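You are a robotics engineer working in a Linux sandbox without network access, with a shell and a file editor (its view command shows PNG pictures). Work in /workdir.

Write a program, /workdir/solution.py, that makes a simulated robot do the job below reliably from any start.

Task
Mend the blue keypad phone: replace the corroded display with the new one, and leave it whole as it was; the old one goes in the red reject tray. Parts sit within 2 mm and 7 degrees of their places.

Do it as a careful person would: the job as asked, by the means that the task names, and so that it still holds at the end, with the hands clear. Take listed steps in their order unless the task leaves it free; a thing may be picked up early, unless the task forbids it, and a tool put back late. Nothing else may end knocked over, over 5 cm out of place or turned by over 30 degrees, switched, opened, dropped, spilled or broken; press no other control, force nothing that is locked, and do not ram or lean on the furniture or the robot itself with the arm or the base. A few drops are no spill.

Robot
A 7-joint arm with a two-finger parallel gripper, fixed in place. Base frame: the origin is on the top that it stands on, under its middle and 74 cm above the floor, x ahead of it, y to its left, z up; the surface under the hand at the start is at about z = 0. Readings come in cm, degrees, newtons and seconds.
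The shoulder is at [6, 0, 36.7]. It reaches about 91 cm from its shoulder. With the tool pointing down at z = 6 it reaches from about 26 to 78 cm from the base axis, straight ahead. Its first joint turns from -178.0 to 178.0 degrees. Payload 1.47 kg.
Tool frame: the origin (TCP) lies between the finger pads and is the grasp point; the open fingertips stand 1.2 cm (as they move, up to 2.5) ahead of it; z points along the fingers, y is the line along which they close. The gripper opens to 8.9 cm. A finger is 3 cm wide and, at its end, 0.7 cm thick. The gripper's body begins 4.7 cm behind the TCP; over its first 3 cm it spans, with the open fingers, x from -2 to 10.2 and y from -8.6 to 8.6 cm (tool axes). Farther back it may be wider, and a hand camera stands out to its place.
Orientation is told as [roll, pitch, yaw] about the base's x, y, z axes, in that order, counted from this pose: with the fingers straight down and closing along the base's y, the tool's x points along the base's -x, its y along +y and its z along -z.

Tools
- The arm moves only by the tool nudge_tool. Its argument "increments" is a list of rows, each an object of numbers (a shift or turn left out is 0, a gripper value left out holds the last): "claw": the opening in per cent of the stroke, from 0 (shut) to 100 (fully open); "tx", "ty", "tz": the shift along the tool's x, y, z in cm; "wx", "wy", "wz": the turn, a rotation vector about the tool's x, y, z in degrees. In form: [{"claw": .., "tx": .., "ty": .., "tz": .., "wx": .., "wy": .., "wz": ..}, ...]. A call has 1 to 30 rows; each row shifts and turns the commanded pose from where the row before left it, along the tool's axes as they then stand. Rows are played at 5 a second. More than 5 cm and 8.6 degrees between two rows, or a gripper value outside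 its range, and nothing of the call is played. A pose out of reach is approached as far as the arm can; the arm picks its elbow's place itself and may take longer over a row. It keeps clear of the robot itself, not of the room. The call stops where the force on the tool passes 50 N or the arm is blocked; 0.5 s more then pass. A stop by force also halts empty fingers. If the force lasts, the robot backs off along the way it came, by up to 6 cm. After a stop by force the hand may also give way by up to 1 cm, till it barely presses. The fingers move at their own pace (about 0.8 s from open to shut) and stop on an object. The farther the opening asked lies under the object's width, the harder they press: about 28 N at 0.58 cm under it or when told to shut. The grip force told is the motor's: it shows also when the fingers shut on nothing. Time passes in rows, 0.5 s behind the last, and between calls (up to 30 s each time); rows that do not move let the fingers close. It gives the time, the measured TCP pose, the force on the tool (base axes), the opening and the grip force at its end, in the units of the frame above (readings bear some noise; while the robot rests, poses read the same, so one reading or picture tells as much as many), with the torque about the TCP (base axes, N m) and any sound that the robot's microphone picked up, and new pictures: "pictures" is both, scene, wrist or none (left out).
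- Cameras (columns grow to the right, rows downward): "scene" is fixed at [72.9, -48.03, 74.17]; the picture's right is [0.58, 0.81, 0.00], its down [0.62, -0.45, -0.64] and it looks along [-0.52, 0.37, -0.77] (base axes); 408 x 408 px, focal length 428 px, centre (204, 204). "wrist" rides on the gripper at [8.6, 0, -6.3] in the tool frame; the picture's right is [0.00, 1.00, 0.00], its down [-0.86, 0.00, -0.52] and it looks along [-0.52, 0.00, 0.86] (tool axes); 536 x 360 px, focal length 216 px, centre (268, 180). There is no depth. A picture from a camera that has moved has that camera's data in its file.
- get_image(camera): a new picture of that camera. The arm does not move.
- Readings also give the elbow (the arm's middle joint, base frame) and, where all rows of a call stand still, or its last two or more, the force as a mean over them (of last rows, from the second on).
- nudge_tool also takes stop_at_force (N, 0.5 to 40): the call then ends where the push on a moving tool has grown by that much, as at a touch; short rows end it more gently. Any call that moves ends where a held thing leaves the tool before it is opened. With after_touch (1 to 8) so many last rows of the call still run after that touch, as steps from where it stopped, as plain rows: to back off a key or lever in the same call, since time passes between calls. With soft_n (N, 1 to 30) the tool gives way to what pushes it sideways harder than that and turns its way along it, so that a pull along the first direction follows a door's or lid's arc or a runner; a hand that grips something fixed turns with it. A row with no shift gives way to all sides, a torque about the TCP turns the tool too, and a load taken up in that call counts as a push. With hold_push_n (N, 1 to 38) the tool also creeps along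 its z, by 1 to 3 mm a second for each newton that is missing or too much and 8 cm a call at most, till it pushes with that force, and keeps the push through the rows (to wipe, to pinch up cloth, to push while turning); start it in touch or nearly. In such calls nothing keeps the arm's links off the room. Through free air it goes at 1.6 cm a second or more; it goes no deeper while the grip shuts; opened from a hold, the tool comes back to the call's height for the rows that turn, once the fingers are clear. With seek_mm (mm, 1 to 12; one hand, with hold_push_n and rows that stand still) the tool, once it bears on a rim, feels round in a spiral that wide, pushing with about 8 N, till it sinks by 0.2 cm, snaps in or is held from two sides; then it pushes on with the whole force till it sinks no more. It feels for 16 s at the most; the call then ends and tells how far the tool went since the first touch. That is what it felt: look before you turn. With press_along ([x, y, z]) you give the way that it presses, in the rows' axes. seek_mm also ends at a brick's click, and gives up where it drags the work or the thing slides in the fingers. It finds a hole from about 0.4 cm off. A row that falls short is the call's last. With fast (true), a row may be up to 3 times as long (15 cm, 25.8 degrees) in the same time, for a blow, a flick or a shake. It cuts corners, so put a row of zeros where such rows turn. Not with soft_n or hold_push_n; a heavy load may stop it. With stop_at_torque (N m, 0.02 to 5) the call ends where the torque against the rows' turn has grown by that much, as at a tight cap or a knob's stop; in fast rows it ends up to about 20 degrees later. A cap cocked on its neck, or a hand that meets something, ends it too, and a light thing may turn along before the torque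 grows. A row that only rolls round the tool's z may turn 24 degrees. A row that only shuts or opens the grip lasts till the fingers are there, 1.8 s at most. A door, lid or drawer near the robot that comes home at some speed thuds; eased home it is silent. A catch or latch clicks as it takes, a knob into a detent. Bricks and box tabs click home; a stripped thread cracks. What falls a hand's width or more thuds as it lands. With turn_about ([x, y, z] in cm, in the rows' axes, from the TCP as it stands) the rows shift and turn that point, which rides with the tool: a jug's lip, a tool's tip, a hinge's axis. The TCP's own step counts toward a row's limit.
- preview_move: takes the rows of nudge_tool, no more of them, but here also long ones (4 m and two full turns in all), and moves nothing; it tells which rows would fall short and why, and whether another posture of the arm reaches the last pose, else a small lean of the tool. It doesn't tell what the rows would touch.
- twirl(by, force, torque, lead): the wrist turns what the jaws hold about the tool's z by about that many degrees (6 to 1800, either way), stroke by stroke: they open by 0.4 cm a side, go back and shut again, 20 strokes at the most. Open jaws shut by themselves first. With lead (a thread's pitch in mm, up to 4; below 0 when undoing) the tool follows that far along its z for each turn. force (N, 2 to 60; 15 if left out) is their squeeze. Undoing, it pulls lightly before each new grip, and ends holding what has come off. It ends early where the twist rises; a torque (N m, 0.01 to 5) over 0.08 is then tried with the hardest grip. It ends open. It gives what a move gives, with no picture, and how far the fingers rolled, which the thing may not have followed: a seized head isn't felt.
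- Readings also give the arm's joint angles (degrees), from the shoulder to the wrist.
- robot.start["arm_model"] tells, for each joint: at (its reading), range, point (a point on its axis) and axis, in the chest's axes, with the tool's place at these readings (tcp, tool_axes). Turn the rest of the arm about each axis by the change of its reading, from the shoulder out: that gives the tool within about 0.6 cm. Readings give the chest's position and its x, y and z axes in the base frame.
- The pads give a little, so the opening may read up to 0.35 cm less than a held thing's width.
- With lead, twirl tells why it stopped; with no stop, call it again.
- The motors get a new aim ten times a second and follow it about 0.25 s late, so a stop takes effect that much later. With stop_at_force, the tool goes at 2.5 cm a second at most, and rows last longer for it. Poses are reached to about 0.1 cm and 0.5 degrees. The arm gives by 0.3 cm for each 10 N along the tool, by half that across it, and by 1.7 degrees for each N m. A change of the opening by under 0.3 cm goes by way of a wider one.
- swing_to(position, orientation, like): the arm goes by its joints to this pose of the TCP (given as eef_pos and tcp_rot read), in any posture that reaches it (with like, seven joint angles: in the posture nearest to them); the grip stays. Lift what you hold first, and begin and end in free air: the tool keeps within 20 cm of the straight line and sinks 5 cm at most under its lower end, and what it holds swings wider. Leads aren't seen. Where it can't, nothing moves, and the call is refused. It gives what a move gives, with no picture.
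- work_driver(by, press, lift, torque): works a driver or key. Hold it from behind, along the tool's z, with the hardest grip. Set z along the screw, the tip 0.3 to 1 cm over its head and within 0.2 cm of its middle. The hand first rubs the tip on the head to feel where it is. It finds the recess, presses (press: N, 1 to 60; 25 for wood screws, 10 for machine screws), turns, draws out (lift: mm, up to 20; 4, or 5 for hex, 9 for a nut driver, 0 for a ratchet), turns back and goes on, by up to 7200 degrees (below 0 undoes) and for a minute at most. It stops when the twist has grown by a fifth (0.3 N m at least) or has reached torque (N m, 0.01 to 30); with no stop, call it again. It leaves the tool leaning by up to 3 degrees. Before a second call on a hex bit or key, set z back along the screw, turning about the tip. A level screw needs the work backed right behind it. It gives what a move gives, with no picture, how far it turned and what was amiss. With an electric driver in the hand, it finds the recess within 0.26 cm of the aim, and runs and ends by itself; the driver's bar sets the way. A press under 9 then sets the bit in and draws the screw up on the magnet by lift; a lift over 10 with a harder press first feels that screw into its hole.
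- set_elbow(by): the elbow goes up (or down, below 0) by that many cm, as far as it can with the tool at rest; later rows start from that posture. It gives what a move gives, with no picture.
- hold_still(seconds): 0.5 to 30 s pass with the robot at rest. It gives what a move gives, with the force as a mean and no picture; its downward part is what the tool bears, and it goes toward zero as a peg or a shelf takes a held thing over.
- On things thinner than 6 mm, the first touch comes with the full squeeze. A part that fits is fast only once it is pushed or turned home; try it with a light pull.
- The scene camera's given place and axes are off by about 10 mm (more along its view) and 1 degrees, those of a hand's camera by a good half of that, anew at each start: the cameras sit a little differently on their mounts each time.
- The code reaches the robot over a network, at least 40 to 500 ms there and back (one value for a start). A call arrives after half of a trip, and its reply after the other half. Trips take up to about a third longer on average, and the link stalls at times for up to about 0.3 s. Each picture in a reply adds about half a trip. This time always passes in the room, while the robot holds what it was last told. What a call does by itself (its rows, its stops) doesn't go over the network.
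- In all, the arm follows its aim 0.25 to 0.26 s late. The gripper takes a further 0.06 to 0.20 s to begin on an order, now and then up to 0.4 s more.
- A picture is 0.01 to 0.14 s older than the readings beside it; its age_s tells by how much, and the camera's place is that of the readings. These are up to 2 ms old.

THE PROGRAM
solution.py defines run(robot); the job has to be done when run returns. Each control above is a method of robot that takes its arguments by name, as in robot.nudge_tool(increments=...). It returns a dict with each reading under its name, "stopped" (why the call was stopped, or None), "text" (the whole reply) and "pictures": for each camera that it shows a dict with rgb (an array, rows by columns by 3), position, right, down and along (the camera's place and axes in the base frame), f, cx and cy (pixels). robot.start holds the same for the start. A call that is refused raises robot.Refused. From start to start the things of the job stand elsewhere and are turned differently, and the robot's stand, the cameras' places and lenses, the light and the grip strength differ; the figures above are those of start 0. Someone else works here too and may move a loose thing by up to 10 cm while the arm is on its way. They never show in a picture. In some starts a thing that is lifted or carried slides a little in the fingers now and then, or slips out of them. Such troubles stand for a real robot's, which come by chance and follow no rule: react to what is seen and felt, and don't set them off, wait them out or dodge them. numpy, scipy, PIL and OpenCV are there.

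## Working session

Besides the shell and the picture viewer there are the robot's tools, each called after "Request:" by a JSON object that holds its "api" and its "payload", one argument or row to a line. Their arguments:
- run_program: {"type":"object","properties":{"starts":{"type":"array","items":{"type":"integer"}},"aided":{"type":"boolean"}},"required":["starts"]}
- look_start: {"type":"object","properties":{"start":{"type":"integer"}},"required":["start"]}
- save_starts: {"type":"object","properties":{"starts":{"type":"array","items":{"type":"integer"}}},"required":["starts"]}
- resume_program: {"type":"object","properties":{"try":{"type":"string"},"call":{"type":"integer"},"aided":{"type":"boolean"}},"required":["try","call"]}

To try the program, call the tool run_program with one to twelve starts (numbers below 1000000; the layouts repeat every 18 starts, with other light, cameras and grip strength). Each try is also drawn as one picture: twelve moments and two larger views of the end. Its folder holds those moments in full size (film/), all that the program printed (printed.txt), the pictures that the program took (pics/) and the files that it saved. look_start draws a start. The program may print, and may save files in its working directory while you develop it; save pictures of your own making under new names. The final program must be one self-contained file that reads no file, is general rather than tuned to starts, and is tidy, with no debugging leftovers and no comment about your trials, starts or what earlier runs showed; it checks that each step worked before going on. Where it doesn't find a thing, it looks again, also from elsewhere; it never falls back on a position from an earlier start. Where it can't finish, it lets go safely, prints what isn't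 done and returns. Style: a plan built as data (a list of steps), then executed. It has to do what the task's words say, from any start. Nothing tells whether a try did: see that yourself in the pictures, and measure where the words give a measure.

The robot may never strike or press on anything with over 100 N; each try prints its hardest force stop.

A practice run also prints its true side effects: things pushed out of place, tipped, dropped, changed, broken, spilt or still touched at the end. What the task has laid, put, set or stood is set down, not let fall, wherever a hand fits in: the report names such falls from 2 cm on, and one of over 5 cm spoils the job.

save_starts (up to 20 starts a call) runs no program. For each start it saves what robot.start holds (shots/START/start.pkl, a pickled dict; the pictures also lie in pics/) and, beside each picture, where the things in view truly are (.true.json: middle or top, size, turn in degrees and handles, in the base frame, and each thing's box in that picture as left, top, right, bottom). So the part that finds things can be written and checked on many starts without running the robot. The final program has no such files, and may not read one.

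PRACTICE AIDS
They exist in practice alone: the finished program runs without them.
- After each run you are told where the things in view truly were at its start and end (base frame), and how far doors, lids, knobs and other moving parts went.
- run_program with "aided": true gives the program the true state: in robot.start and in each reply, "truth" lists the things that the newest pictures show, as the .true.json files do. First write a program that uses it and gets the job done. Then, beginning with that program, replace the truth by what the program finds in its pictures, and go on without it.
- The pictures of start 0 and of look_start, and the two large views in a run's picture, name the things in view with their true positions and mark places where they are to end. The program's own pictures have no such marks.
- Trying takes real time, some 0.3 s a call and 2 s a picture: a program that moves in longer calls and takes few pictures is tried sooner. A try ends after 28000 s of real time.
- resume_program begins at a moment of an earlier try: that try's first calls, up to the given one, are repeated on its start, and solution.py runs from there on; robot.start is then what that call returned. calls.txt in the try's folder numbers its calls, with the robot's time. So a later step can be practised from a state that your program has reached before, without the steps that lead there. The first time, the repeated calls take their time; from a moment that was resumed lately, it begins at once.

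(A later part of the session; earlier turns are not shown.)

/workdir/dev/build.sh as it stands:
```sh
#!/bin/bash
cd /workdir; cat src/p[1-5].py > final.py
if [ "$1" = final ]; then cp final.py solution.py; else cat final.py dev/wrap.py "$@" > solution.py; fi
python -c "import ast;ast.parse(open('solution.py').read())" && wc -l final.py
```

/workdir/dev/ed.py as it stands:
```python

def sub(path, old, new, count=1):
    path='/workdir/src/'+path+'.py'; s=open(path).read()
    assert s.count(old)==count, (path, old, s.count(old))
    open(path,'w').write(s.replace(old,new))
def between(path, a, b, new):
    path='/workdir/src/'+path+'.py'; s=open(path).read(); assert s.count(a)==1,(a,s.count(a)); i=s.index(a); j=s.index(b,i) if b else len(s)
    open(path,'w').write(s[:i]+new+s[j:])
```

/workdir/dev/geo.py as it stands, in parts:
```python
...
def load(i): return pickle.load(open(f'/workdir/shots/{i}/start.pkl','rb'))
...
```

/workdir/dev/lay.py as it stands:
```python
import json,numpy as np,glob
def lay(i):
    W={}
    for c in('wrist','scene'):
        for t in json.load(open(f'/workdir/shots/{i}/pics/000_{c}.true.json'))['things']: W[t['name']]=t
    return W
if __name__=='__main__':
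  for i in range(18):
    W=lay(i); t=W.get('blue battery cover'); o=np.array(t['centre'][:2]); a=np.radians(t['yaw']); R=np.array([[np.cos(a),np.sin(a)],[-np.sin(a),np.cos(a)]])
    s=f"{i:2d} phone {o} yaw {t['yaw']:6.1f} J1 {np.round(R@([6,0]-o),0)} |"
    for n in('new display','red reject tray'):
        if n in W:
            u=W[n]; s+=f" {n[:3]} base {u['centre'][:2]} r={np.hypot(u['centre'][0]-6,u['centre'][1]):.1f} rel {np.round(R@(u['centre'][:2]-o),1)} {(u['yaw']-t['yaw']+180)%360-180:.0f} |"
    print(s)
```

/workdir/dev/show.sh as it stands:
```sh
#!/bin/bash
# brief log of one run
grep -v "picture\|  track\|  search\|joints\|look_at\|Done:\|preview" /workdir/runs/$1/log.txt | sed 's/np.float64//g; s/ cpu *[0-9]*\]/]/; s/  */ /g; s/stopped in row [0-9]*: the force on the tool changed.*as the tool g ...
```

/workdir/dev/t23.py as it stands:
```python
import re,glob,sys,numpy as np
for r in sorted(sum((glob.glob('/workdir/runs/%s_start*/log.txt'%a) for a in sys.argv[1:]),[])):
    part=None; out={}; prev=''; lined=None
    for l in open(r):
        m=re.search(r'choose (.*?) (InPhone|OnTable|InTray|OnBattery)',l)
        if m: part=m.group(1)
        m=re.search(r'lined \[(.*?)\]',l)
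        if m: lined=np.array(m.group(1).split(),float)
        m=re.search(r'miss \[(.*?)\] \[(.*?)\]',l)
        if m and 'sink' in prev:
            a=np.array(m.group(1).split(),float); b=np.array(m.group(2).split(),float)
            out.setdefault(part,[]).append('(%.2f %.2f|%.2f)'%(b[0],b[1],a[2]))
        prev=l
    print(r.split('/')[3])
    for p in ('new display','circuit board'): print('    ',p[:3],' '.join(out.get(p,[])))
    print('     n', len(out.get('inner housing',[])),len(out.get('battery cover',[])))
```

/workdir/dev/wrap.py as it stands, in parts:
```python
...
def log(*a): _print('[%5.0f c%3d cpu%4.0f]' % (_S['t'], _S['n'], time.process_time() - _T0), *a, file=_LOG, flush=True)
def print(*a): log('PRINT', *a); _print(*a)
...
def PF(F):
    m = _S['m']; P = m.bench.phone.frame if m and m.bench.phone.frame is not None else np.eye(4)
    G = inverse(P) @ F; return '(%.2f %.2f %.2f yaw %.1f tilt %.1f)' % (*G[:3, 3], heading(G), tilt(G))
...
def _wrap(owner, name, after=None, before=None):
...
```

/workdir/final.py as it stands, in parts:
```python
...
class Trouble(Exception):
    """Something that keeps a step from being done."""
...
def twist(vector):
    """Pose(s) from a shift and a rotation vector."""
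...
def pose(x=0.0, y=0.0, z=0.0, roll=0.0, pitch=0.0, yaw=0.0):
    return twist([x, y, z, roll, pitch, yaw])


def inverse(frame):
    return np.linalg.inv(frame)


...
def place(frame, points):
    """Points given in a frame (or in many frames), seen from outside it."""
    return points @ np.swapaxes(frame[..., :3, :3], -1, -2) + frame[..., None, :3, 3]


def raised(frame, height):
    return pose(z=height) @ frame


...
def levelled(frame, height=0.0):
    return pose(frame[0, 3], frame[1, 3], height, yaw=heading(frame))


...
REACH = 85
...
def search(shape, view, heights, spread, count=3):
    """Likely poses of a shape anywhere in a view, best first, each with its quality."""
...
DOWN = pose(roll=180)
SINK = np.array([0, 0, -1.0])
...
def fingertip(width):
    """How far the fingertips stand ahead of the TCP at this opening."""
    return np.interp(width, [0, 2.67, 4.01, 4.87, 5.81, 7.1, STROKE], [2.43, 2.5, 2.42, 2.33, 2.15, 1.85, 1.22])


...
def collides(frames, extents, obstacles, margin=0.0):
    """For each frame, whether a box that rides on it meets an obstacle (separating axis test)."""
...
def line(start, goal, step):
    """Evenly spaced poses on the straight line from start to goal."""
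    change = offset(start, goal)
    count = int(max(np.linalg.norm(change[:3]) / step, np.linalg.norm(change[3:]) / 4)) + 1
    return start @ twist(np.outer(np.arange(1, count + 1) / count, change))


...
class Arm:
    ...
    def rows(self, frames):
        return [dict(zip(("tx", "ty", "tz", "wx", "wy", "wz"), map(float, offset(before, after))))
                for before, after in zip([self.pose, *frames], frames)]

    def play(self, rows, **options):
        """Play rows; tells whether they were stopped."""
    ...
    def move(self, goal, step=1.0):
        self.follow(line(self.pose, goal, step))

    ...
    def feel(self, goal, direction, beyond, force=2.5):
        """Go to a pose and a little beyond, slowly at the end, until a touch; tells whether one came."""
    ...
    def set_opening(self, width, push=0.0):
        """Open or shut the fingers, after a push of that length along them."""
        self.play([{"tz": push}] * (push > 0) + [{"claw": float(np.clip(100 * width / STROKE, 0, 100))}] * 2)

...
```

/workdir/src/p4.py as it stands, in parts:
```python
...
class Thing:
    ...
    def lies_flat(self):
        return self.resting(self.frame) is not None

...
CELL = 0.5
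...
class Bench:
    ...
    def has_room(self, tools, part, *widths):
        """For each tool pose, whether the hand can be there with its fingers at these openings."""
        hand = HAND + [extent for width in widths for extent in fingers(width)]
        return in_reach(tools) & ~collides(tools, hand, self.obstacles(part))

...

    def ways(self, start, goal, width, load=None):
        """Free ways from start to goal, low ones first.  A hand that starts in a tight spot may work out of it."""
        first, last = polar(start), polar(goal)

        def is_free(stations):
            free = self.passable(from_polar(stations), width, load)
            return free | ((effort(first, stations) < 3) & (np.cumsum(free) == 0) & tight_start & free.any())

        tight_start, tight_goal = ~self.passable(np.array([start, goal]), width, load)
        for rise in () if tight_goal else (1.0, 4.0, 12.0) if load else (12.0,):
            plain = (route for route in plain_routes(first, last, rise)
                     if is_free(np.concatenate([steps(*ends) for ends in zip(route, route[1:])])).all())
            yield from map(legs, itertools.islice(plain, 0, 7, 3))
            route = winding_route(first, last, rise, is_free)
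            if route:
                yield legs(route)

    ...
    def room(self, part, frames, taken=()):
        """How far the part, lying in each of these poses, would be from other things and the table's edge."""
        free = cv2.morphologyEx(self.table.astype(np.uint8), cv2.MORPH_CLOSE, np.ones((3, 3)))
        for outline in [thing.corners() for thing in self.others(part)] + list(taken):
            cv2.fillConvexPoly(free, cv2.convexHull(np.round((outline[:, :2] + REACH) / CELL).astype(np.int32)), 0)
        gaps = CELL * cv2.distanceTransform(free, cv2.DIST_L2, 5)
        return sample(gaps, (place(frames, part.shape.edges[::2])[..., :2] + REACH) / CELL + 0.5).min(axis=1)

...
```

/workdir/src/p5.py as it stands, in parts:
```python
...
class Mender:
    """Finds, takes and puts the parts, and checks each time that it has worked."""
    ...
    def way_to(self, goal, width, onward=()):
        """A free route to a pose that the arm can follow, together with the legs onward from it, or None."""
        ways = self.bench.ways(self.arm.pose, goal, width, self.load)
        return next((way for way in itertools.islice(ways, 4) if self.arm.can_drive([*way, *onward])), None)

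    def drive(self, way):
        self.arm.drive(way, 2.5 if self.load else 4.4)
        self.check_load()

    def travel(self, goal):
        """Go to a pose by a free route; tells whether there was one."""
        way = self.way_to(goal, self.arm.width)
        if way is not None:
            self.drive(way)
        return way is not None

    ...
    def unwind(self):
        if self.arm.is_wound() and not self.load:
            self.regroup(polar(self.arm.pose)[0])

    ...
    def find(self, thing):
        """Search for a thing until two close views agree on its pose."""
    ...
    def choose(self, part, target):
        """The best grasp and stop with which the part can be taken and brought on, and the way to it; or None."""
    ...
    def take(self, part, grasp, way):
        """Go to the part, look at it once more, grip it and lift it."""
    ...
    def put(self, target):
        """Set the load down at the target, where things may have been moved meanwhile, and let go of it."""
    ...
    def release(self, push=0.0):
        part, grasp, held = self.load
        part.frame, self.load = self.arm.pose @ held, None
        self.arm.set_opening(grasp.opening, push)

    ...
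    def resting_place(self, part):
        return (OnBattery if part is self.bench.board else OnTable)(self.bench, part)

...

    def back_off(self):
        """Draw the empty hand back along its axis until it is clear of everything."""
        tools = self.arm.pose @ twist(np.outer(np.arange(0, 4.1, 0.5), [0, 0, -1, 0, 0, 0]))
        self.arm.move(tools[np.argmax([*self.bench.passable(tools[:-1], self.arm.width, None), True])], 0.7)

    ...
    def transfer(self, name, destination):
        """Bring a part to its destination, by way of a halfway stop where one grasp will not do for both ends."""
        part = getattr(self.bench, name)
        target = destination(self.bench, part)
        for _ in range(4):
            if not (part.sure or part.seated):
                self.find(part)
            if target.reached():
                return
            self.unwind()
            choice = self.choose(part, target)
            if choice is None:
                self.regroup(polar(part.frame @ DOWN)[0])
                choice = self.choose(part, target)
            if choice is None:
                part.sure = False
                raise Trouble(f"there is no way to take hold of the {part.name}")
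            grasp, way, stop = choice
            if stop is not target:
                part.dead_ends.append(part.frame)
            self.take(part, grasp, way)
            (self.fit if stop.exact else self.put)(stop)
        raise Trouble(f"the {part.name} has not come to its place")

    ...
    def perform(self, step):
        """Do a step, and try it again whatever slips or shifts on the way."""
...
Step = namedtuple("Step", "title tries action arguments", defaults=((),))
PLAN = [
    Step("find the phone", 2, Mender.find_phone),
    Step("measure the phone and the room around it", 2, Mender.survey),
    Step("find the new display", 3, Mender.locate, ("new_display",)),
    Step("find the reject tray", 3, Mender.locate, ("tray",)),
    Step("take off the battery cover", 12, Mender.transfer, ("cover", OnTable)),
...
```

Request:
{"api": "run_program", "payload": {
  "starts": [124,109,45,126,40,101,103,104],
  "aided": true
}}

```text
start 124: the program ran to its end; ended at 324 s after 214 calls; force stops 0; side effects: none; picture: runs/047_start124/film.png
truly, at the start (base frame, cm): new display middle [56.5, 7.8, 1.6], turned -32.0 degrees; phone fascia middle [35.0, 10.0, 2.2], turned 0.0 degrees; grey inner housing middle [35.0, 10.0, 2.7], turned 0.0 degrees; blue battery cover middle [35.0, 10.0, 3.7], turned 0.0 degrees; tray top [16.5, 14.2, 0.4], turned 15.0 degrees; small parts board middle [56.5, 7.8, 0.7], turned -32.0 degrees; leaflet middle [35.0, 32.4, 13.3], turned 0.0 degrees
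truly, at the end (base frame, cm): new display middle [56.5, 7.8, 1.6], turned -32.0 degrees; purple keypad-phone battery middle [36.8, 10.0, 3.6], turned 0.0 degrees; grey inner housing middle [35.0, 10.0, 2.7], turned 0.0 degrees; blue battery cover middle [44.0, 6.3, 2.1], turned 9.0 degrees; tray top [16.5, 14.2, 0.4], turned 15.0 degrees; leaflet middle [35.0, 32.4, 13.3], turned 0.0 degrees; small parts board middle [56.5, 7.8, 0.7], turned -32.0 degrees; red reject tray middle [16.5, 14.2, 1.0], turned 15.0 degrees
Done: find the phone.
Done: measure the phone and the room around it.
Done: find the new display.
Done: find the reject tray.
Trying again: the part slipped out of the fingers.
Trying again: there is no way to take hold of the battery cover.
Trying again: there is no way to take hold of the battery cover.
Trying again: there is no way to take hold of the battery cover.
Trying again: there is no way to take hold of the battery cover.
Trying again: there is no way to take hold of the battery cover.
Trying again: there is no way to take hold of the battery cover.
Trying again: there is no way to take hold of the battery cover.
Trying again: there is no way to take hold of the battery cover.
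Trying again: there is no way to take hold of the battery cover.
Trying again: there is no way to take hold of the battery cover.
Stopped: there is no way to take hold of the battery cover.
Not done: take off the battery cover; take out the inner housing with the battery; lift out the circuit board; put the corroded display in the reject tray; seat the new display; put the circuit board back on its pins; snap the inner housing back; snap the battery cover back; move the hand clear.

start 109: the program ran to its end; ended at 385 s after 284 calls; force stops 0; side effects: none; picture: runs/047_start109/film.png
truly, at the start (base frame, cm): new display middle [6.0, -16.9, 1.6], turned 163.0 degrees; grey inner housing middle [17.7, -24.7, 2.7], turned 135.0 degrees; blue battery cover middle [17.7, -24.7, 3.7], turned 135.0 degrees; tray top [33.6, -44.7, 0.4], turned 114.0 degrees
truly, at the end (base frame, cm): grey inner housing middle [17.7, -24.7, 2.7], turned 135.0 degrees; blue battery cover middle [17.7, -24.7, 3.7], turned 135.0 degrees; corroded display middle [33.6, -44.6, 0.7], turned 114.0 degrees; tray top [33.7, -44.8, 0.4], turned 115.0 degrees; small parts board middle [6.0, -16.9, 0.7], turned 163.0 degrees; leaflet middle [1.9, -40.6, 13.3], turned 135.0 degrees; red reject tray middle [33.7, -44.8, 1.0], turned 115.0 degrees
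Done: find the phone.
Done: measure the phone and the room around it.
Done: find the new display.
Done: find the reject tray.
Done: take off the battery cover.
Done: take out the inner housing with the battery.
Done: lift out the circuit board.
Trying again: the part slipped out of the fingers.
Done: put the corroded display in the reject tray.
Done: seat the new display.
Done: put the circuit board back on its pins.
Done: snap the inner housing back.
Done: snap the battery cover back.
Done: move the hand clear.

start 45: the program ran to its end; ended at 574 s after 358 calls; force stops 0; side effects: none; picture: runs/047_start45/film.png
truly, at the start (base frame, cm): new display middle [24.3, -4.7, 1.6], turned -125.0 degrees; phone fascia middle [24.7, 17.7, 2.2], turned -135.0 degrees; grey inner housing middle [24.7, 17.7, 2.7], turned -135.0 degrees; blue battery cover middle [24.7, 17.7, 3.7], turned -135.0 degrees; tray top [34.0, 34.5, 0.4], turned -135.0 degrees; red reject tray middle [34.0, 34.5, 1.0], turned -135.0 degrees; leaflet middle [48.8, 11.6, 13.3], turned -134.0 degrees
truly, at the end (base frame, cm): phone fascia middle [24.7, 17.7, 2.2], turned -135.0 degrees; grey inner housing middle [24.7, 17.7, 2.7], turned -135.0 degrees; blue battery cover middle [24.7, 17.7, 3.7], turned -135.0 degrees; corroded display middle [34.2, 34.4, 0.7], turned -135.0 degrees; tray top [34.1, 34.5, 0.4], turned -135.0 degrees; red reject tray middle [34.1, 34.5, 1.0], turned -135.0 degrees; leaflet middle [48.8, 11.6, 13.3], turned -134.0 degrees; small parts board middle [24.3, -4.7, 0.7], turned -125.0 degrees
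Done: find the phone.
Done: measure the phone and the room around it.
Done: find the new display.
Done: find the reject tray.
Done: take off the battery cover.
Done: take out the inner housing with the battery.
Done: lift out the circuit board.
Done: put the corroded display in the reject tray.
Trying again: the new display is not where it was.
Done: seat the new display.
Trying again: the part is no longer between the fingers.
Done: put the circuit board back on its pins.
Done: snap the inner housing back.
Done: snap the battery cover back.
Done: move the hand clear.

start 126: the program ran to its end; ended at 437 s after 284 calls; force stops 0; side effects: none; picture: runs/047_start126/film.png
truly, at the start (base frame, cm): new display middle [54.2, -9.5, 1.6], turned 17.0 degrees; phone fascia middle [35.0, -10.0, 2.2], turned 0.0 degrees; grey inner housing middle [35.0, -10.0, 2.7], turned 0.0 degrees; blue battery cover middle [35.0, -10.0, 3.7], turned 0.0 degrees; tray top [16.5, -15.5, 0.4], turned -7.0 degrees; leaflet middle [36.0, 11.2, 13.3], turned 0.0 degrees; small parts board middle [54.2, -9.5, 0.7], turned 17.0 degrees
truly, at the end (base frame, cm): phone fascia middle [35.0, -10.0, 2.2], turned 0.0 degrees; grey inner housing middle [35.0, -10.0, 2.7], turned 0.0 degrees; blue battery cover middle [35.0, -10.0, 3.7], turned 0.0 degrees; corroded display middle [16.6, -15.6, 0.7], turned -7.0 degrees; tray top [16.5, -15.5, 0.4], turned -7.0 degrees; leaflet middle [36.0, 11.2, 13.3], turned 0.0 degrees; red reject tray middle [16.5, -15.5, 1.0], turned -7.0 degrees; small parts board middle [54.2, -9.5, 0.7], turned 17.0 degrees
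Done: find the phone.
Done: measure the phone and the room around it.
Done: find the new display.
Done: find the reject tray.
Done: take off the battery cover.
Done: take out the inner housing with the battery.
Done: lift out the circuit board.
Done: put the corroded display in the reject tray.
Done: seat the new display.
Done: put the circuit board back on its pins.
Done: snap the inner housing back.
Done: snap the battery cover back.
Done: move the hand clear.

start 40: the program ran to its end; ended at 463 s after 302 calls; force stops 0; side effects: none; picture: runs/047_start40/film.png
truly, at the start (base frame, cm): new display middle [7.0, -16.1, 1.6], turned 178.0 degrees; grey inner housing middle [25.0, -10.0, 2.7], turned 180.0 degrees; blue battery cover middle [25.0, -10.0, 3.7], turned 180.0 degrees; tray top [49.4, -13.5, 0.4], turned 162.0 degrees; leaflet middle [25.7, -32.0, 13.3], turned 178.0 degrees; red reject tray middle [49.4, -13.5, 1.0], turned 162.0 degrees
truly, at the end (base frame, cm): phone fascia middle [25.0, -10.0, 2.2], turned 180.0 degrees; grey inner housing middle [25.0, -10.0, 2.7], turned 180.0 degrees; blue battery cover middle [25.0, -10.0, 3.7], turned -180.0 degrees; corroded display middle [49.3, -13.4, 0.7], turned -167.0 degrees; tray top [49.4, -13.5, 0.4], turned 162.0 degrees; leaflet middle [25.7, -32.0, 13.3], turned 178.0 degrees; red reject tray middle [49.4, -13.5, 1.0], turned 162.0 degrees; small parts board middle [7.0, -16.1, 0.7], turned 178.0 degrees
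Done: find the phone.
Done: measure the phone and the room around it.
Done: find the new display.
Done: find the reject tray.
Done: take off the battery cover.
Done: take out the inner housing with the battery.
Done: lift out the circuit board.
Done: put the corroded display in the reject tray.
Trying again: the new display is not where it was.
Done: seat the new display.
Done: put the circuit board back on its pins.
Done: snap the inner housing back.
Done: snap the battery cover back.
Done: move the hand clear.

start 101: the program ran to its end; ended at 376 s after 238 calls; force stops 0; side effects: none; picture: runs/047_start101/film.png
truly, at the start (base frame, cm): new display middle [12.7, -55.8, 1.6], turned -54.0 degrees; phone fascia middle [10.0, -35.0, 2.2], turned -90.0 degrees; grey inner housing middle [10.0, -35.0, 2.7], turned -90.0 degrees; blue battery cover middle [10.0, -35.0, 3.7], turned -90.0 degrees; tray top [12.3, -18.6, 0.4], turned -115.0 degrees; leaflet middle [32.2, -36.1, 13.3], turned -90.0 degrees; small parts board middle [12.7, -55.8, 0.7], turned -54.0 degrees; red reject tray middle [12.3, -18.6, 1.0], turned -115.0 degrees
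truly, at the end (base frame, cm): phone fascia middle [10.0, -35.0, 2.2], turned -90.0 degrees; grey inner housing middle [10.0, -35.0, 2.7], turned -90.0 degrees; blue battery cover middle [10.0, -35.0, 3.7], turned -90.0 degrees; corroded display middle [12.3, -18.6, 0.7], turned -86.0 degrees; tray top [12.3, -18.6, 0.4], turned -115.0 degrees; leaflet middle [32.2, -36.1, 13.3], turned -90.0 degrees; red reject tray middle [12.3, -18.6, 1.0], turned -115.0 degrees; small parts board middle [12.7, -55.8, 0.7], turned -54.0 degrees
Done: find the phone.
Done: measure the phone and the room around it.
Done: find the new display.
Done: find the reject tray.
Done: take off the battery cover.
Done: take out the inner housing with the battery.
Done: lift out the circuit board.
Done: put the corroded display in the reject tray.
Done: seat the new display.
Done: put the circuit board back on its pins.
Done: snap the inner housing back.
Done: snap the battery cover back.
Done: move the hand clear.

start 103: the program ran to its end; ended at 433 s after 278 calls; force stops 0; side effects: none; picture: runs/047_start103/film.png
truly, at the start (base frame, cm): new display middle [4.8, -19.1, 1.6], turned 122.0 degrees; phone fascia middle [17.7, -24.7, 2.2], turned 135.0 degrees; grey inner housing middle [17.7, -24.7, 2.7], turned 135.0 degrees; blue battery cover middle [17.7, -24.7, 3.7], turned 135.0 degrees; tray top [32.3, -38.6, 0.4], turned 136.0 degrees; leaflet middle [5.8, -43.6, 13.3], turned 134.0 degrees; red reject tray middle [32.3, -38.6, 1.0], turned 136.0 degrees; small parts board middle [4.8, -19.1, 0.7], turned 122.0 degrees
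truly, at the end (base frame, cm): phone fascia middle [17.7, -24.7, 2.2], turned 135.0 degrees; grey inner housing middle [17.7, -24.7, 2.7], turned 135.0 degrees; blue battery cover middle [17.7, -24.7, 3.7], turned 135.0 degrees; corroded display middle [32.4, -38.8, 0.7], turned 136.0 degrees; tray top [32.3, -38.6, 0.4], turned 136.0 degrees; small parts board middle [4.8, -19.0, 0.7], turned 122.0 degrees; leaflet middle [5.8, -43.6, 13.3], turned 134.0 degrees; red reject tray middle [32.3, -38.6, 1.0], turned 136.0 degrees
Done: find the phone.
Done: measure the phone and the room around it.
Done: find the new display.
Done: find the reject tray.
Done: take off the battery cover.
Done: take out the inner housing with the battery.
Done: lift out the circuit board.
Done: put the corroded display in the reject tray.
Done: seat the new display.
Done: put the circuit board back on its pins.
Done: snap the inner housing back.
Done: snap the battery cover back.
Done: move the hand clear.

start 104: the program ran to its end; ended at 425 s after 279 calls; force stops 0; side effects: none; picture: runs/047_start104/film.png
truly, at the start (base frame, cm): new display middle [3.0, -18.1, 1.6], turned 104.0 degrees; phone fascia middle [14.1, -28.3, 2.2], turned 135.0 degrees; grey inner housing middle [14.1, -28.3, 2.7], turned 135.0 degrees; blue battery cover middle [14.1, -28.3, 3.7], turned 135.0 degrees; tray top [35.2, -40.3, 0.4], turned 144.0 degrees; leaflet middle [-4.0, -41.7, 13.3], turned 136.0 degrees; red reject tray middle [35.2, -40.3, 1.0], turned 144.0 degrees; small parts board middle [3.0, -18.1, 0.7], turned 104.0 degrees
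truly, at the end (base frame, cm): grey inner housing middle [14.1, -28.3, 2.7], turned 135.0 degrees; blue battery cover middle [14.1, -28.3, 3.7], turned 134.0 degrees; corroded display middle [35.2, -40.4, 0.7], turned 144.0 degrees; tray top [35.3, -40.4, 0.4], turned 144.0 degrees; small parts board middle [3.0, -18.1, 0.7], turned 104.0 degrees; leaflet middle [-4.0, -41.7, 13.3], turned 136.0 degrees; red reject tray middle [35.3, -40.4, 1.0], turned 144.0 degrees
Done: find the phone.
Done: measure the phone and the room around it.
Done: find the new display.
Done: find the reject tray.
Done: take off the battery cover.
Done: take out the inner housing with the battery.
Done: lift out the circuit board.
Done: put the corroded display in the reject tray.
Done: seat the new display.
Done: put the circuit board back on its pins.
Done: snap the inner housing back.
Done: snap the battery cover back.
Done: move the hand clear.
```

```bash
cd /workdir && dev/show.sh 047_start124 210 | head -60; ls runs/047_start124 runs/047_start124/pics | head -80; python dev/t23.py 047
```

```text
[ 10 c 2] swing [ 20. 0. 0. 160. 0. 20. -0.] [ 19. -29. 1. 145. 0. 64. -0.] 
[ 33 c 15] calibrate 5 [ 0.01 0.03 0.2 0.34 -0.24 1.02] phone [34.9 10.03 0. ] -0.8068624768826921 q [(1.02), (0.96), (0.86), (0.81), (0.86)] dir [(0.904), (0.801)] [ 0.01 -0.19 4.94]
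[ 62 c 31] noted new display (21.50 -1.99 1.27 yaw -31.9 tilt 0.0) TRUE (21.63 -1.93 1.30 yaw -31.2 tilt 0)
[ 78 c 41] noted reject tray (-18.29 4.08 0.00 yaw -165.1 tilt 0.0) TRUE (-18.46 3.91 0.00 yaw 15.8 tilt 0)
[ 83 c 42] choose battery cover OnTable ((5.6, 0.1, 0, 0.0, False, 0, 0, False, 0.0), 6.6, 'psi -20', 'OnTable')
[ 86 c 45] noted battery cover (0.11 0.00 3.30 yaw -0.1 tilt 0.0) TRUE (0.10 -0.03 3.30 yaw 0.8 tilt 0)
[ 91 c 47] feel False F 2.5 miss [ 0.02 -0.02 0.09] None
[ 92 c 48] reach_in False [ 0.06 0.04 0. 0. 0.1 -0.03]
[ 92 c 49] close_up [ 0.09 -0.01 0. -0. 0.01 0.03] vs seen False in tool [ 0.03 0.04 -2.29 -0. 0.11 0. ] w 6.6
[ 95 c 50] opening 5.0 5.61
[ 98 c 51] EVENT None ['heard: pop']
[ 102 c 53] EVENT stopped in row 7: the held thing left the tool []
[ 105 c 55] PRINT Trying again: the part slipped out of the fingers.
[ 113 c 61] noted battery cover (9.02 -3.26 1.63 yaw 8.5 tilt 34.6) TRUE (9.15 -3.61 -0.10 yaw 9.8 tilt 42)
[ 113 c 61] choose battery cover OnTable None
[ 121 c 63] swing [ 10. 0. 0. 160. 0. 20. 0.] [ 10. -32. 0. 147. -0. 64. 0.] 
[ 121 c 63] choose battery cover OnTable None
[ 122 c 64] PRINT Trying again: there is no way to take hold of the battery cover.
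[ 133 c 71] noted battery cover (8.96 -3.41 1.84 yaw 8.5 tilt 41.8) TRUE (9.15 -3.61 -0.10 yaw 9.8 tilt 42)
[ 133 c 71] choose battery cover OnTable None
[ 140 c 73] swing [ 10. 0. 0. 160. 0. 20. 0.] [ 8. -32. 1. 147. 1. 64. -1.] 
[ 140 c 73] choose battery cover OnTable None
[ 142 c 74] PRINT Trying again: there is no way to take hold of the battery cover.
[ 152 c 81] noted battery cover (9.00 -3.41 1.85 yaw 8.5 tilt 41.8) TRUE (9.15 -3.61 -0.10 yaw 9.8 tilt 42)
[ 152 c 81] choose battery cover OnTable None
[ 160 c 83] swing [ 10. 0. 0. 160. 0. 20. 0.] [ 10. -32. 0. 147. 0. 64. 0.] 
[ 160 c 83] choose battery cover OnTable None
[ 161 c 84] PRINT Trying again: there is no way to take hold of the battery cover.
[ 172 c 91] noted battery cover (9.00 -2.54 1.30 yaw 8.4 tilt 63.4) TRUE (9.15 -3.61 -0.10 yaw 9.8 tilt 42)
[ 172 c 91] choose battery cover OnTable None
[ 180 c 93] swing [ 11. 0. 0. 160. 0. 20. 0.] [ 10. -32. 0. 147. 0. 65. -0.] 
[ 180 c 93] choose battery cover OnTable None
[ 180 c 94] PRINT Trying again: there is no way to take hold of the battery cover.
[ 191 c101] noted battery cover (8.99 -3.41 1.83 yaw 8.4 tilt 41.8) TRUE (9.15 -3.61 -0.10 yaw 9.8 tilt 42)
[ 191 c101] choose battery cover OnTable None
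[ 200 c104] swing [ 10. 0. 0. 160. 0. 20. 0.] [ 9. -32. 0. 147. 0. 65. -0.] 
[ 200 c104] choose battery cover OnTable None
[ 201 c105] PRINT Trying again: there is no way to take hold of the battery cover.
[ 212 c112] noted battery cover (8.99 -3.40 1.83 yaw 8.5 tilt 41.6) TRUE (9.15 -3.61 -0.10 yaw 9.8 tilt 42)
[ 212 c112] choose battery cover OnTable None
[ 220 c114] swing [ 10. 0. 0. 160. 0. 20. 0.] [ 10. -31. 0. 147. 0. 65. 0.] 
[ 220 c114] choose battery cover OnTable None
[ 221 c115] PRINT Trying again: there is no way to take hold of the battery cover.
[ 234 c123] noted battery cover (8.99 -3.40 1.79 yaw 8.4 tilt 41.0) TRUE (9.15 -3.61 -0.10 yaw 9.8 tilt 42)
[ 234 c123] choose battery cover OnTable None
[ 245 c127] swing [ 10. 0. 0. 160. 0. 20. 0.] [ 10. -31. 0. 147. 0. 65. -0.] 
[ 245 c127] choose battery cover OnTable None
[ 246 c128] PRINT Trying again: there is no way to take hold of the battery cover.
[ 257 c135] noted battery cover (8.98 -3.41 1.85 yaw 8.4 tilt 41.6) TRUE (9.15 -3.61 -0.10 yaw 9.8 tilt 42)
[ 257 c135] choose battery cover OnTable None
[ 265 c137] swing [ 9. 0. 0. 160. 0. 20. -0.] [ 9. -31. 0. 147. 1. 65. -1.] 
[ 265 c137] choose battery cover OnTable None
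[ 266 c138] PRINT Trying again: there is no way to take hold of the battery cover.
[ 277 c145] noted battery cover (8.98 -3.42 1.83 yaw 8.5 tilt 41.7) TRUE (9.15 -3.61 -0.10 yaw 9.8 tilt 42)
[ 277 c145] choose battery cover OnTable None
[ 285 c147] swing [ 10. 0. 0. 160. 0. 20. 0.] [ 10. -32. 0. 147. 0. 65. 0.] 
[ 285 c147] choose battery cover OnTable None
[ 286 c148] PRINT Trying again: there is no way to take hold of the battery cover.
[ 296 c155] noted battery cover (8.98 -3.42 1.84 yaw 8.4 tilt 41.7) TRUE (9.15 -3.61 -0.10 yaw 9.8 tilt 42)
[ 296 c155] choose battery cover OnTable None
runs/047_start124:
004.pkl
006.pkl
009.pkl
012.pkl
015.pkl
016.pkl
021.pkl
024.pkl
027.pkl
031.pkl
032.pkl
036.pkl
041.pkl
045.pkl
049.pkl
058.pkl
061.pkl
067.pkl
071.pkl
077.pkl
081.pkl
087.pkl
091.pkl
097.pkl
101.pkl
108.pkl
112.pkl
118.pkl
123.pkl
131.pkl
135.pkl
141.pkl
145.pkl
151.pkl
155.pkl
161.pkl
165.pkl
calls.txt
film
film.png
log.txt
pics
printed.txt
solution.py

runs/047_start124/pics:
000_scene.json
000_scene.png
000_wrist.json
000_wrist.png
006_wrist.json
006_wrist.png
010_wrist.json
010_wrist.png
014_wrist.json
014_wrist.png
019_wrist.json
019_wrist.png
024_wrist.json
024_wrist.png
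025_scene.json
025_scene.png
032_wrist.json
032_wrist.png
037_wrist.json
037_wrist.png
042_wrist.json
042_wrist.png
048_wrist.json
048_wrist.png
049_scene.json
049_scene.png
055_wrist.json
055_wrist.png
062_wrist.json
062_wrist.png
069_wrist.json
069_wrist.png
074_wrist.json
047_start101
     new (-0.01 -0.01|0.04)
     cir (0.08 -0.06|-0.03)
     n 1 1
047_start103
     new (-0.05 -0.01|0.03)
     cir (0.04 0.03|0.17) (-0.09 -0.07|0.25) (0.05 0.04|-0.04)
     n 1 1
047_start104
     new (-0.03 -0.02|0.06)
     cir (-0.05 -0.04|0.24) (-0.00 0.01|-0.01)
     n 1 2
047_start109
     new (0.04 0.03|0.04)
     cir (0.05 -0.00|-0.02)
     n 1 1
047_start124
     new 
     cir 
     n 0 0
047_start126
     new (-0.07 -0.02|0.18) (-0.00 0.05|0.21) (0.11 -0.03|0.14) (0.04 -0.01|0.15) (0.05 0.03|0.10) (0.04 0.01|0.08)
     cir (-0.00 -0.02|-0.01)
     n 1 1
047_start40
     new (-0.04 -0.04|-0.03)
     cir (0.02 0.05|-0.02)
     n 1 1
047_start45
     new (-0.00 0.03|0.06)
     cir (0.03 0.05|0.18) (0.02 -0.02|0.00)
     n 1 1
```

View /workdir/runs/047_start124/film.png

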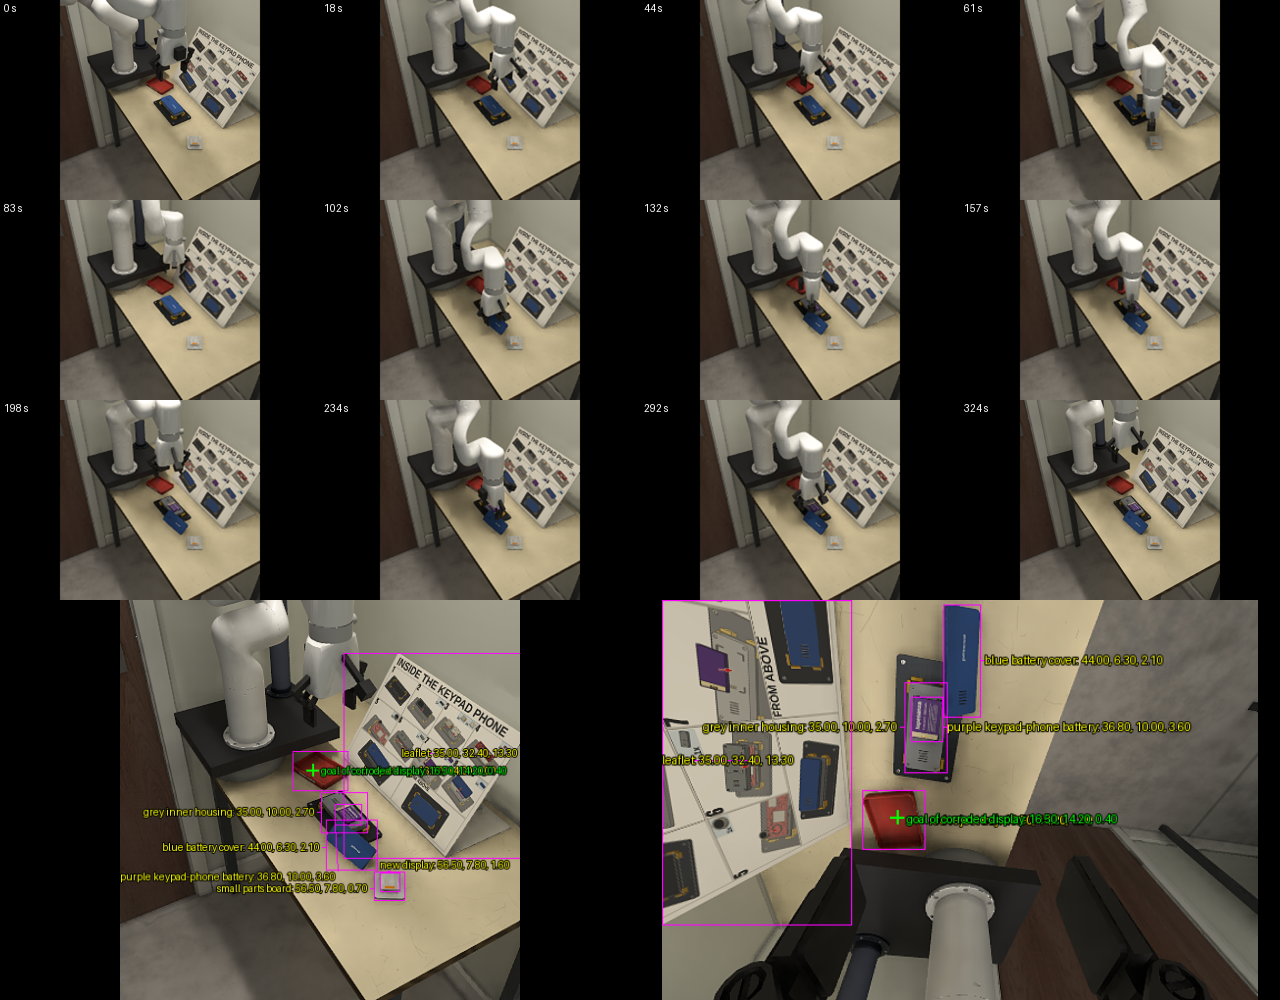

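```bash
cd /workdir && cat > dev/t32.py <<'EOF'
import re,glob
n=0;runs=0;withslip=0
for r in sorted(glob.glob('/workdir/runs/0[34]*_start*/log.txt')):
    slip=False; runs+=1; k=0; last=''
    for l in open(r):
        if 'choose' in l: last=l
        if 'slipped out' in l or 'no longer between' in l or 'cannot be made out' in l: slip=True
        m=re.search(r'noted (.*)',l)
        if slip and m and 'tray' not in l:
            print(r.split('/')[3], m.group(1)); slip=False; k+=1
    withslip+=k>0
print(runs,withslip)
EOF
python dev/t32.py
```

```text
033_start2 new display (10.80 8.35 -0.03 yaw 21.9 tilt 7.9) TRUE (10.83 8.38 0.00 yaw 21.8 tilt 0)
033_start2 new display (10.65 8.78 0.08 yaw 20.1 tilt 6.4) TRUE (10.62 8.74 0.00 yaw 19.8 tilt 0)
035_start0 corroded display (-9.29 -2.54 0.66 yaw -19.3 tilt 20.2) TRUE (-9.48 -2.47 0.00 yaw -19.1 tilt 15)
035_start0 inner housing (0.12 -12.05 0.00 yaw -0.6 tilt 0.0) TRUE (0.11 -11.98 0.00 yaw -1.1 tilt 0)
035_start11 battery cover (12.59 -7.73 0.00 yaw 7.2 tilt 0.0) TRUE (12.60 -7.71 0.00 yaw 7.3 tilt 0)
035_start11 new display (-1.67 -0.50 2.26 yaw 1.5 tilt 6.8) TRUE (-1.73 -0.58 1.90 yaw 1.3 tilt 7)
035_start2 new display (-5.08 -0.89 2.00 yaw -5.6 tilt 0.0) TRUE (-5.17 -0.89 2.00 yaw -7.2 tilt 6)
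039_start9 inner housing (-0.78 -8.94 0.00 yaw 6.2 tilt 0.0) TRUE (-0.80 -8.95 0.00 yaw 6.0 tilt 0)
039_start9 new display (15.09 24.56 0.00 yaw -1.0 tilt 0.0) TRUE (15.13 24.63 0.00 yaw -1.0 tilt 0)
040_start27 battery cover (-18.20 5.86 0.00 yaw 0.6 tilt 0.0) TRUE (-18.09 5.91 0.00 yaw 0.4 tilt 0)
040_start33 circuit board (2.17 -12.05 2.00 yaw 0.4 tilt 0.0) TRUE (2.31 -12.11 2.00 yaw -0.0 tilt 0)
041_start43 battery cover (0.07 -0.01 3.30 yaw 0.1 tilt 0.0) TRUE (0.05 -0.06 3.40 yaw -0.1 tilt 0)
041_start52 inner housing (0.31 -10.41 0.00 yaw -3.5 tilt 0.0) TRUE (0.34 -10.40 0.00 yaw -2.9 tilt 0)
046_start124 new display (-1.27 -0.07 2.50 yaw -0.8 tilt 8.2) TRUE (-1.20 -0.05 1.90 yaw -0.1 tilt 10)
046_start124 new display (-2.90 -0.10 2.00 yaw -0.0 tilt 0.0) TRUE (-2.90 -0.08 2.00 yaw 0.9 tilt 0)
046_start126 battery cover (10.22 -6.07 0.43 yaw 6.9 tilt 7.7) TRUE (10.20 -6.13 0.00 yaw 6.6 tilt 7)
047_start109 corroded display (-16.75 1.26 0.00 yaw -8.6 tilt 0.0) TRUE (-16.69 1.34 0.00 yaw -7.9 tilt 0)
047_start124 battery cover (9.02 -3.26 1.63 yaw 8.5 tilt 34.6) TRUE (9.15 -3.61 -0.10 yaw 9.8 tilt 42)
047_start45 circuit board (0.20 -12.14 2.00 yaw -1.0 tilt 0.0) TRUE (0.33 -12.24 2.00 yaw -1.0 tilt 0)
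62 14
```

```bash
cd /workdir && cat dev/x1.py dev/short.py; grep -l inject dev/*.py; cat dev/vt.py; sed -n 60,95p runs/047_start124/calls.txt
```

```text
def run(robot):
    a = Arm(robot)
    _print('start', a.joints.round(), a.elbow_height, polar(a.pose).round())
    for by in (30, 30):
        a.read(robot.set_elbow(by=by)); _print('elbow', a.joints.round(), a.elbow_height, polar(a.pose).round(1))
    now = polar(a.pose)
    a.drive(legs([now, np.r_[now[0], now[1], 32, now[3:]], np.r_[now[0], 31, 32, 0, 0, 0]]), 4.4)
    _print('up', a.joints.round(), a.elbow_height, polar(a.pose).round(1))
del PLAN[2:]
dev/wrap.py
import sys,glob,pickle,time; sys.path.insert(0,'/workdir/dev')
for f in ("p1","p2","p3","p4","p5"): exec(open(f'/workdir/src/{f}.py').read())
np.set_printoptions(precision=2,suppress=True,linewidth=200)
def toolpose(l):
    T=np.eye(4); T[:3,:3]=Rotation.from_euler('xyz',l['tcp_rot'],degrees=True).as_matrix()@np.diag([-1.,1,-1]); T[:3,3]=l['eef_pos']; return T
def mkview(d,cam):
    v=View(d['pic'],cam); v.tool=toolpose(d['last']); v.truth={t['name']:t for t in d.get('truth') or []}
    for b in fingers(d['last']['width']): v.hide(place(v.tool,corners(b)),2)
    return v
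def lv(f,cam):
    v=mkview(pickle.load(open(f,'rb')),cam); v.name=f; return v
def draw(v,items,k=3,crop=None,mask=True):
    im=cv2.resize(np.clip(v.rgb,0,255).astype(np.uint8)[...,::-1],None,fx=k,fy=k,interpolation=cv2.INTER_CUBIC)
    if mask:
        c,_=cv2.findContours(cv2.resize((v.open==0).astype(np.uint8),None,fx=k,fy=k),cv2.RETR_LIST,cv2.CHAIN_APPROX_SIMPLE); cv2.drawContours(im,c,-1,(255,0,255),1)
    for sh,T in items:
        i,px,n=visible_edges(sh,T,v)
        for p,nn in zip(px,n):
            t=nn[::-1]*[1,-1]*1.2
            cv2.line(im,tuple(np.round(((p-t)*k-.5)*16).astype(int)),tuple(np.round(((p+t)*k-.5)*16).astype(int)),(0,255,0),1,cv2.LINE_AA,4)
    if crop: im=im[crop[1]*k:crop[3]*k,crop[0]*k:crop[2]*k]
    return np.ascontiguousarray(im)
def grid(ims,cols,out='/workdir/a.png'):
    h=max(i.shape[0] for i in ims);w=max(i.shape[1] for i in ims)
    M=np.zeros((h*((len(ims)+cols-1)//cols),w*cols,3),np.uint8)
    for k,i in enumerate(ims): M[h*(k//cols):h*(k//cols)+i.shape[0],w*(k%cols):w*(k%cols)+i.shape[1]]=i
    cv2.imwrite(out,M)
def old_calibrate(views,T,cam,free_phone=True):
    for v in views: v.own=track(PHONE,T,[v],(.6,.6,.5,1,1,2))[0]
    M=[measure_edges(PHONE,v.own,v,1.5) for v in views]
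    for it in range(3):
        def err(x):
            E=cam.error@twist(x[:6]); P=T@pose(x[6],x[7],yaw=x[8]) if free_phone else T
            return np.concatenate([edge_errors(PHONE,P,v,m,v.given@E) for v,m in zip(views,M)])
        r=least_squares(err,np.zeros(9),loss='soft_l1',f_scale=.4); x=r.x
        cam.error=cam.error@twist(x[:6]); T=T@pose(x[6],x[7],yaw=x[8]) if free_phone else T
        M=[measure_edges(PHONE,T,v,1.5) for v in views]
    return T,np.median(np.abs(r.fun))

from lay import lay
def startviews(i):
    s=pickle.load(open(f'/workdir/shots/{i}/start.pkl','rb'))
    sc=View(s['pictures']['scene'],Camera()); wr=mkview(dict(pic=s['pictures']['wrist'],last=s),Camera())
    return s,sc,wr
def tpose(t,z=None):
    return pose(t['centre'][0],t['centre'][1],t['foot_top_z'][0] if z is None else z,yaw=t['yaw'])
def err(T,F,sym=360):
    o=offset(T,F); h=(heading(F)-heading(T)+sym/2)%sym-sym/2
    return np.r_[place(inverse(T),F[None,:3,3])[0],h,tilt(F)]
def rv(f,hide_load=False):
    d=pickle.load(open(f,'rb')); cam=Camera(); cam.error=d['error']; cam.table=d['table']; v=View(d['pic'],cam); v.d=d; v.tool=d['pose']; v.name=f
    v.truth={t['name']:t for t in d.get('truth') or []}
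    for b in fingers(d['width']): v.hide(place(v.tool,corners(b)),4)
    return v
60 92.3 s nudge_tool
61 92.6 s get_image
62 95.3 s nudge_tool
63 97.9 s nudge_tool
64 98.8 s nudge_tool
65 99.9 s preview_move
66 102.1 s nudge_tool
67 103.7 s nudge_tool
68 104.7 s nudge_tool
69 105.1 s preview_move
70 106.3 s nudge_tool
71 107.8 s nudge_tool
72 108.1 s get_image
73 110.2 s preview_move
74 111.9 s nudge_tool
75 113.1 s nudge_tool
76 113.3 s get_image
77 117.6 s preview_move
78 119.7 s nudge_tool
79 120.8 s swing_to
80 121.8 s nudge_tool
81 122.3 s preview_move
82 124.3 s nudge_tool
83 125.4 s nudge_tool
84 125.7 s get_image
85 128.0 s preview_move
86 130.2 s nudge_tool
87 131.6 s nudge_tool
88 132.7 s nudge_tool
89 132.9 s get_image
90 137.1 s preview_move
91 139.3 s nudge_tool
92 140.5 s swing_to
93 141.5 s nudge_tool
94 142.0 s preview_move
95 144.0 s nudge_tool
```

```bash
cd /workdir/dev && cat > /tmp/e.py <<'EOF'
from ed import *
sub('p4', '''    def ways(self, start, goal, width, load=None):
''', '''    def slides(self, part):
        """Level shifts, each along an edge of a part, that end where it can lie flat; short ones to open places first."""
        obstacles, solids, slides = self.obstacles(part), part.shape.solids, []
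        for length, side in itertools.product(np.arange(3, 20, 1.5), range(0, 360, 90)):
            frame = part.frame @ pose(yaw=side)
            shifts = twist(np.outer(np.linspace(0, length, 20), [*levelled(frame)[:3, 0], 0, 0, 0]))
            end = levelled(shifts[-1] @ part.frame, 1.4)
            column, row = np.round(((shifts[-1] @ frame @ pose(x=3))[:2, 3] + REACH) / CELL).astype(int)
            if (abs(frame[2, 0]) < 0.35 and self.table[row, column] and not collides(end, solids, obstacles, 0.5)[0]
                    and not collides(raised(shifts @ part.frame, 0.5), solids, obstacles).any()):
                slides.append((length - 4 * min(self.room(part, end[None])[0], 2.5), frame, shifts))
        return [slide[1:] for slide in sorted(slides, key=lambda slide: slide[0])]

    def shoves(self, part):
        """Strokes for which the shut fingers have room, as tool poses, that make a part slide like that."""
        for frame, shifts in self.slides(part):
            rear, flank, _ = np.abs(place(inverse(frame) @ part.frame, part.shape.edges)).max(axis=0)
            for aside, turn in itertools.product((0, -0.4, 0.4, -0.8, 0.8), (90, -90, 0, 180)):
                spot = frame @ pose(-rear - 2, aside * flank)
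                start = levelled(spot, max(spot[2, 3] - 0.4, 0.15) + fingertip(0)) @ pose(yaw=turn) @ DOWN
                if self.has_room(start[None], None, 0)[0] and self.has_room(shifts @ start, part, 0).all():
                    yield shifts @ start

    def ways(self, start, goal, width, load=None):
''')
sub('p5', '''    def back_off(self):
''', '''    def shove(self, part):
        """Slide a part that cannot be gripped where it lies away from what it leans on or lies next to."""
        arm = self.arm
        for stroke in itertools.islice(self.bench.shoves(part), 12):
            way = self.way_to(raised(stroke[0], 5), arm.width, [stroke[:1], stroke[1:]])
            if way is not None:
                self.drive(way)
                arm.set_opening(0)
                if not arm.feel(stroke[0], SINK, 0):
                    arm.play(arm.rows(line(arm.pose, stroke[-1], 0.4)), stop_at_force=8)
                    part.frame = levelled(arm.pose @ inverse(stroke[0]) @ part.frame)
                return arm.move(raised(arm.pose, 5), 0.7)

    def back_off(self):
''')
sub('p5', '''                part.sure = False
                raise Trouble(f"there is no way to take hold of the {part.name}")
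''', '''                part.sure = False
                if part.frame[2, 3] == 0 or not part.lies_flat():
                    self.shove(part)
                raise Trouble(f"there is no way to take hold of the {part.name}")
''')
EOF
PYTHONPATH=. python /tmp/e.py; cat >> wrap.py <<'EOF'
_wrap(Mender, 'shove', lambda r, m, p: log('  shoved to', PF(p.frame)), lambda m, p: log('  shove', PF(p.frame), [(PF(f), np.linalg.norm(s[-1][:3, 3])) for f, s in m.bench.slides(p)[:3]]))
EOF
cat > drop.py <<'EOF'
# practice only: let parts go over awkward places, then see whether the recovery copes
import os
def _drop(m, name, dest, spots):
    part = getattr(m.bench, name)
    for spot in spots:
        class Here(Target):
            def goals(s): return (m.bench.phone.frame @ pose(spot[0], spot[1], spot[2], yaw=spot[3]))[None]
        def grab():
            if not (part.sure or part.seated): m.find(part)
            m.unwind()
            grasp, way, stop = m.choose(part, Here(m.bench, part)) or (None,) * 3
            if grasp is None: return log('NO GRASP FOR DROP')
            m.take(part, grasp, way)
            goal = m.bench.phone.frame @ pose(spot[0], spot[1], spot[2], yaw=spot[3])
            over = m.bench.over(goal @ inverse(m.load.held), m.load)
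            if over is None or not m.travel(over): return m.put(m.resting_place(part))
            m.release(); part.frame, part.sure = levelled(part.frame), False; m.back_off()
            print('DROPPED', name, spot)
        try:
            m.perform(Step('x', 4, lambda m: grab()))
            m.perform(Step('y', 6, Mender.transfer, (name, dest)))
            print('RECOVERED')
        except Trouble as t:
            print('FAILED', t); raise
def _spots(n, z, seed):
    g = np.random.default_rng(seed)
    return [(round(g.uniform(-9, 9), 1), round(g.choice([-1, -1, 1]) * g.uniform(2.6, 4.4), 1), z, round(g.uniform(-12, 12))) for _ in range(n)]
def _mk(name, dest, n, z):
    return Step('drops ' + name, 1, lambda m: _drop(m, name, dest, _spots(n, z, int(abs(m.first_pose[0, 3]) * 100) + len(name))))
PLAN[4:] = [_mk('cover', OnTable, 4, 4.0), _mk('housing', OnTable, 3, 3.0), _mk('board', OnBattery, 3, 2.6)]
EOF
cd ..; dev/build.sh dev/drop.py; awk 'length>120' src/*.py
```

```text
1634 final.py
        """Level shifts, each along an edge of a part, that end where it can lie flat; short ones to open places first."""
```

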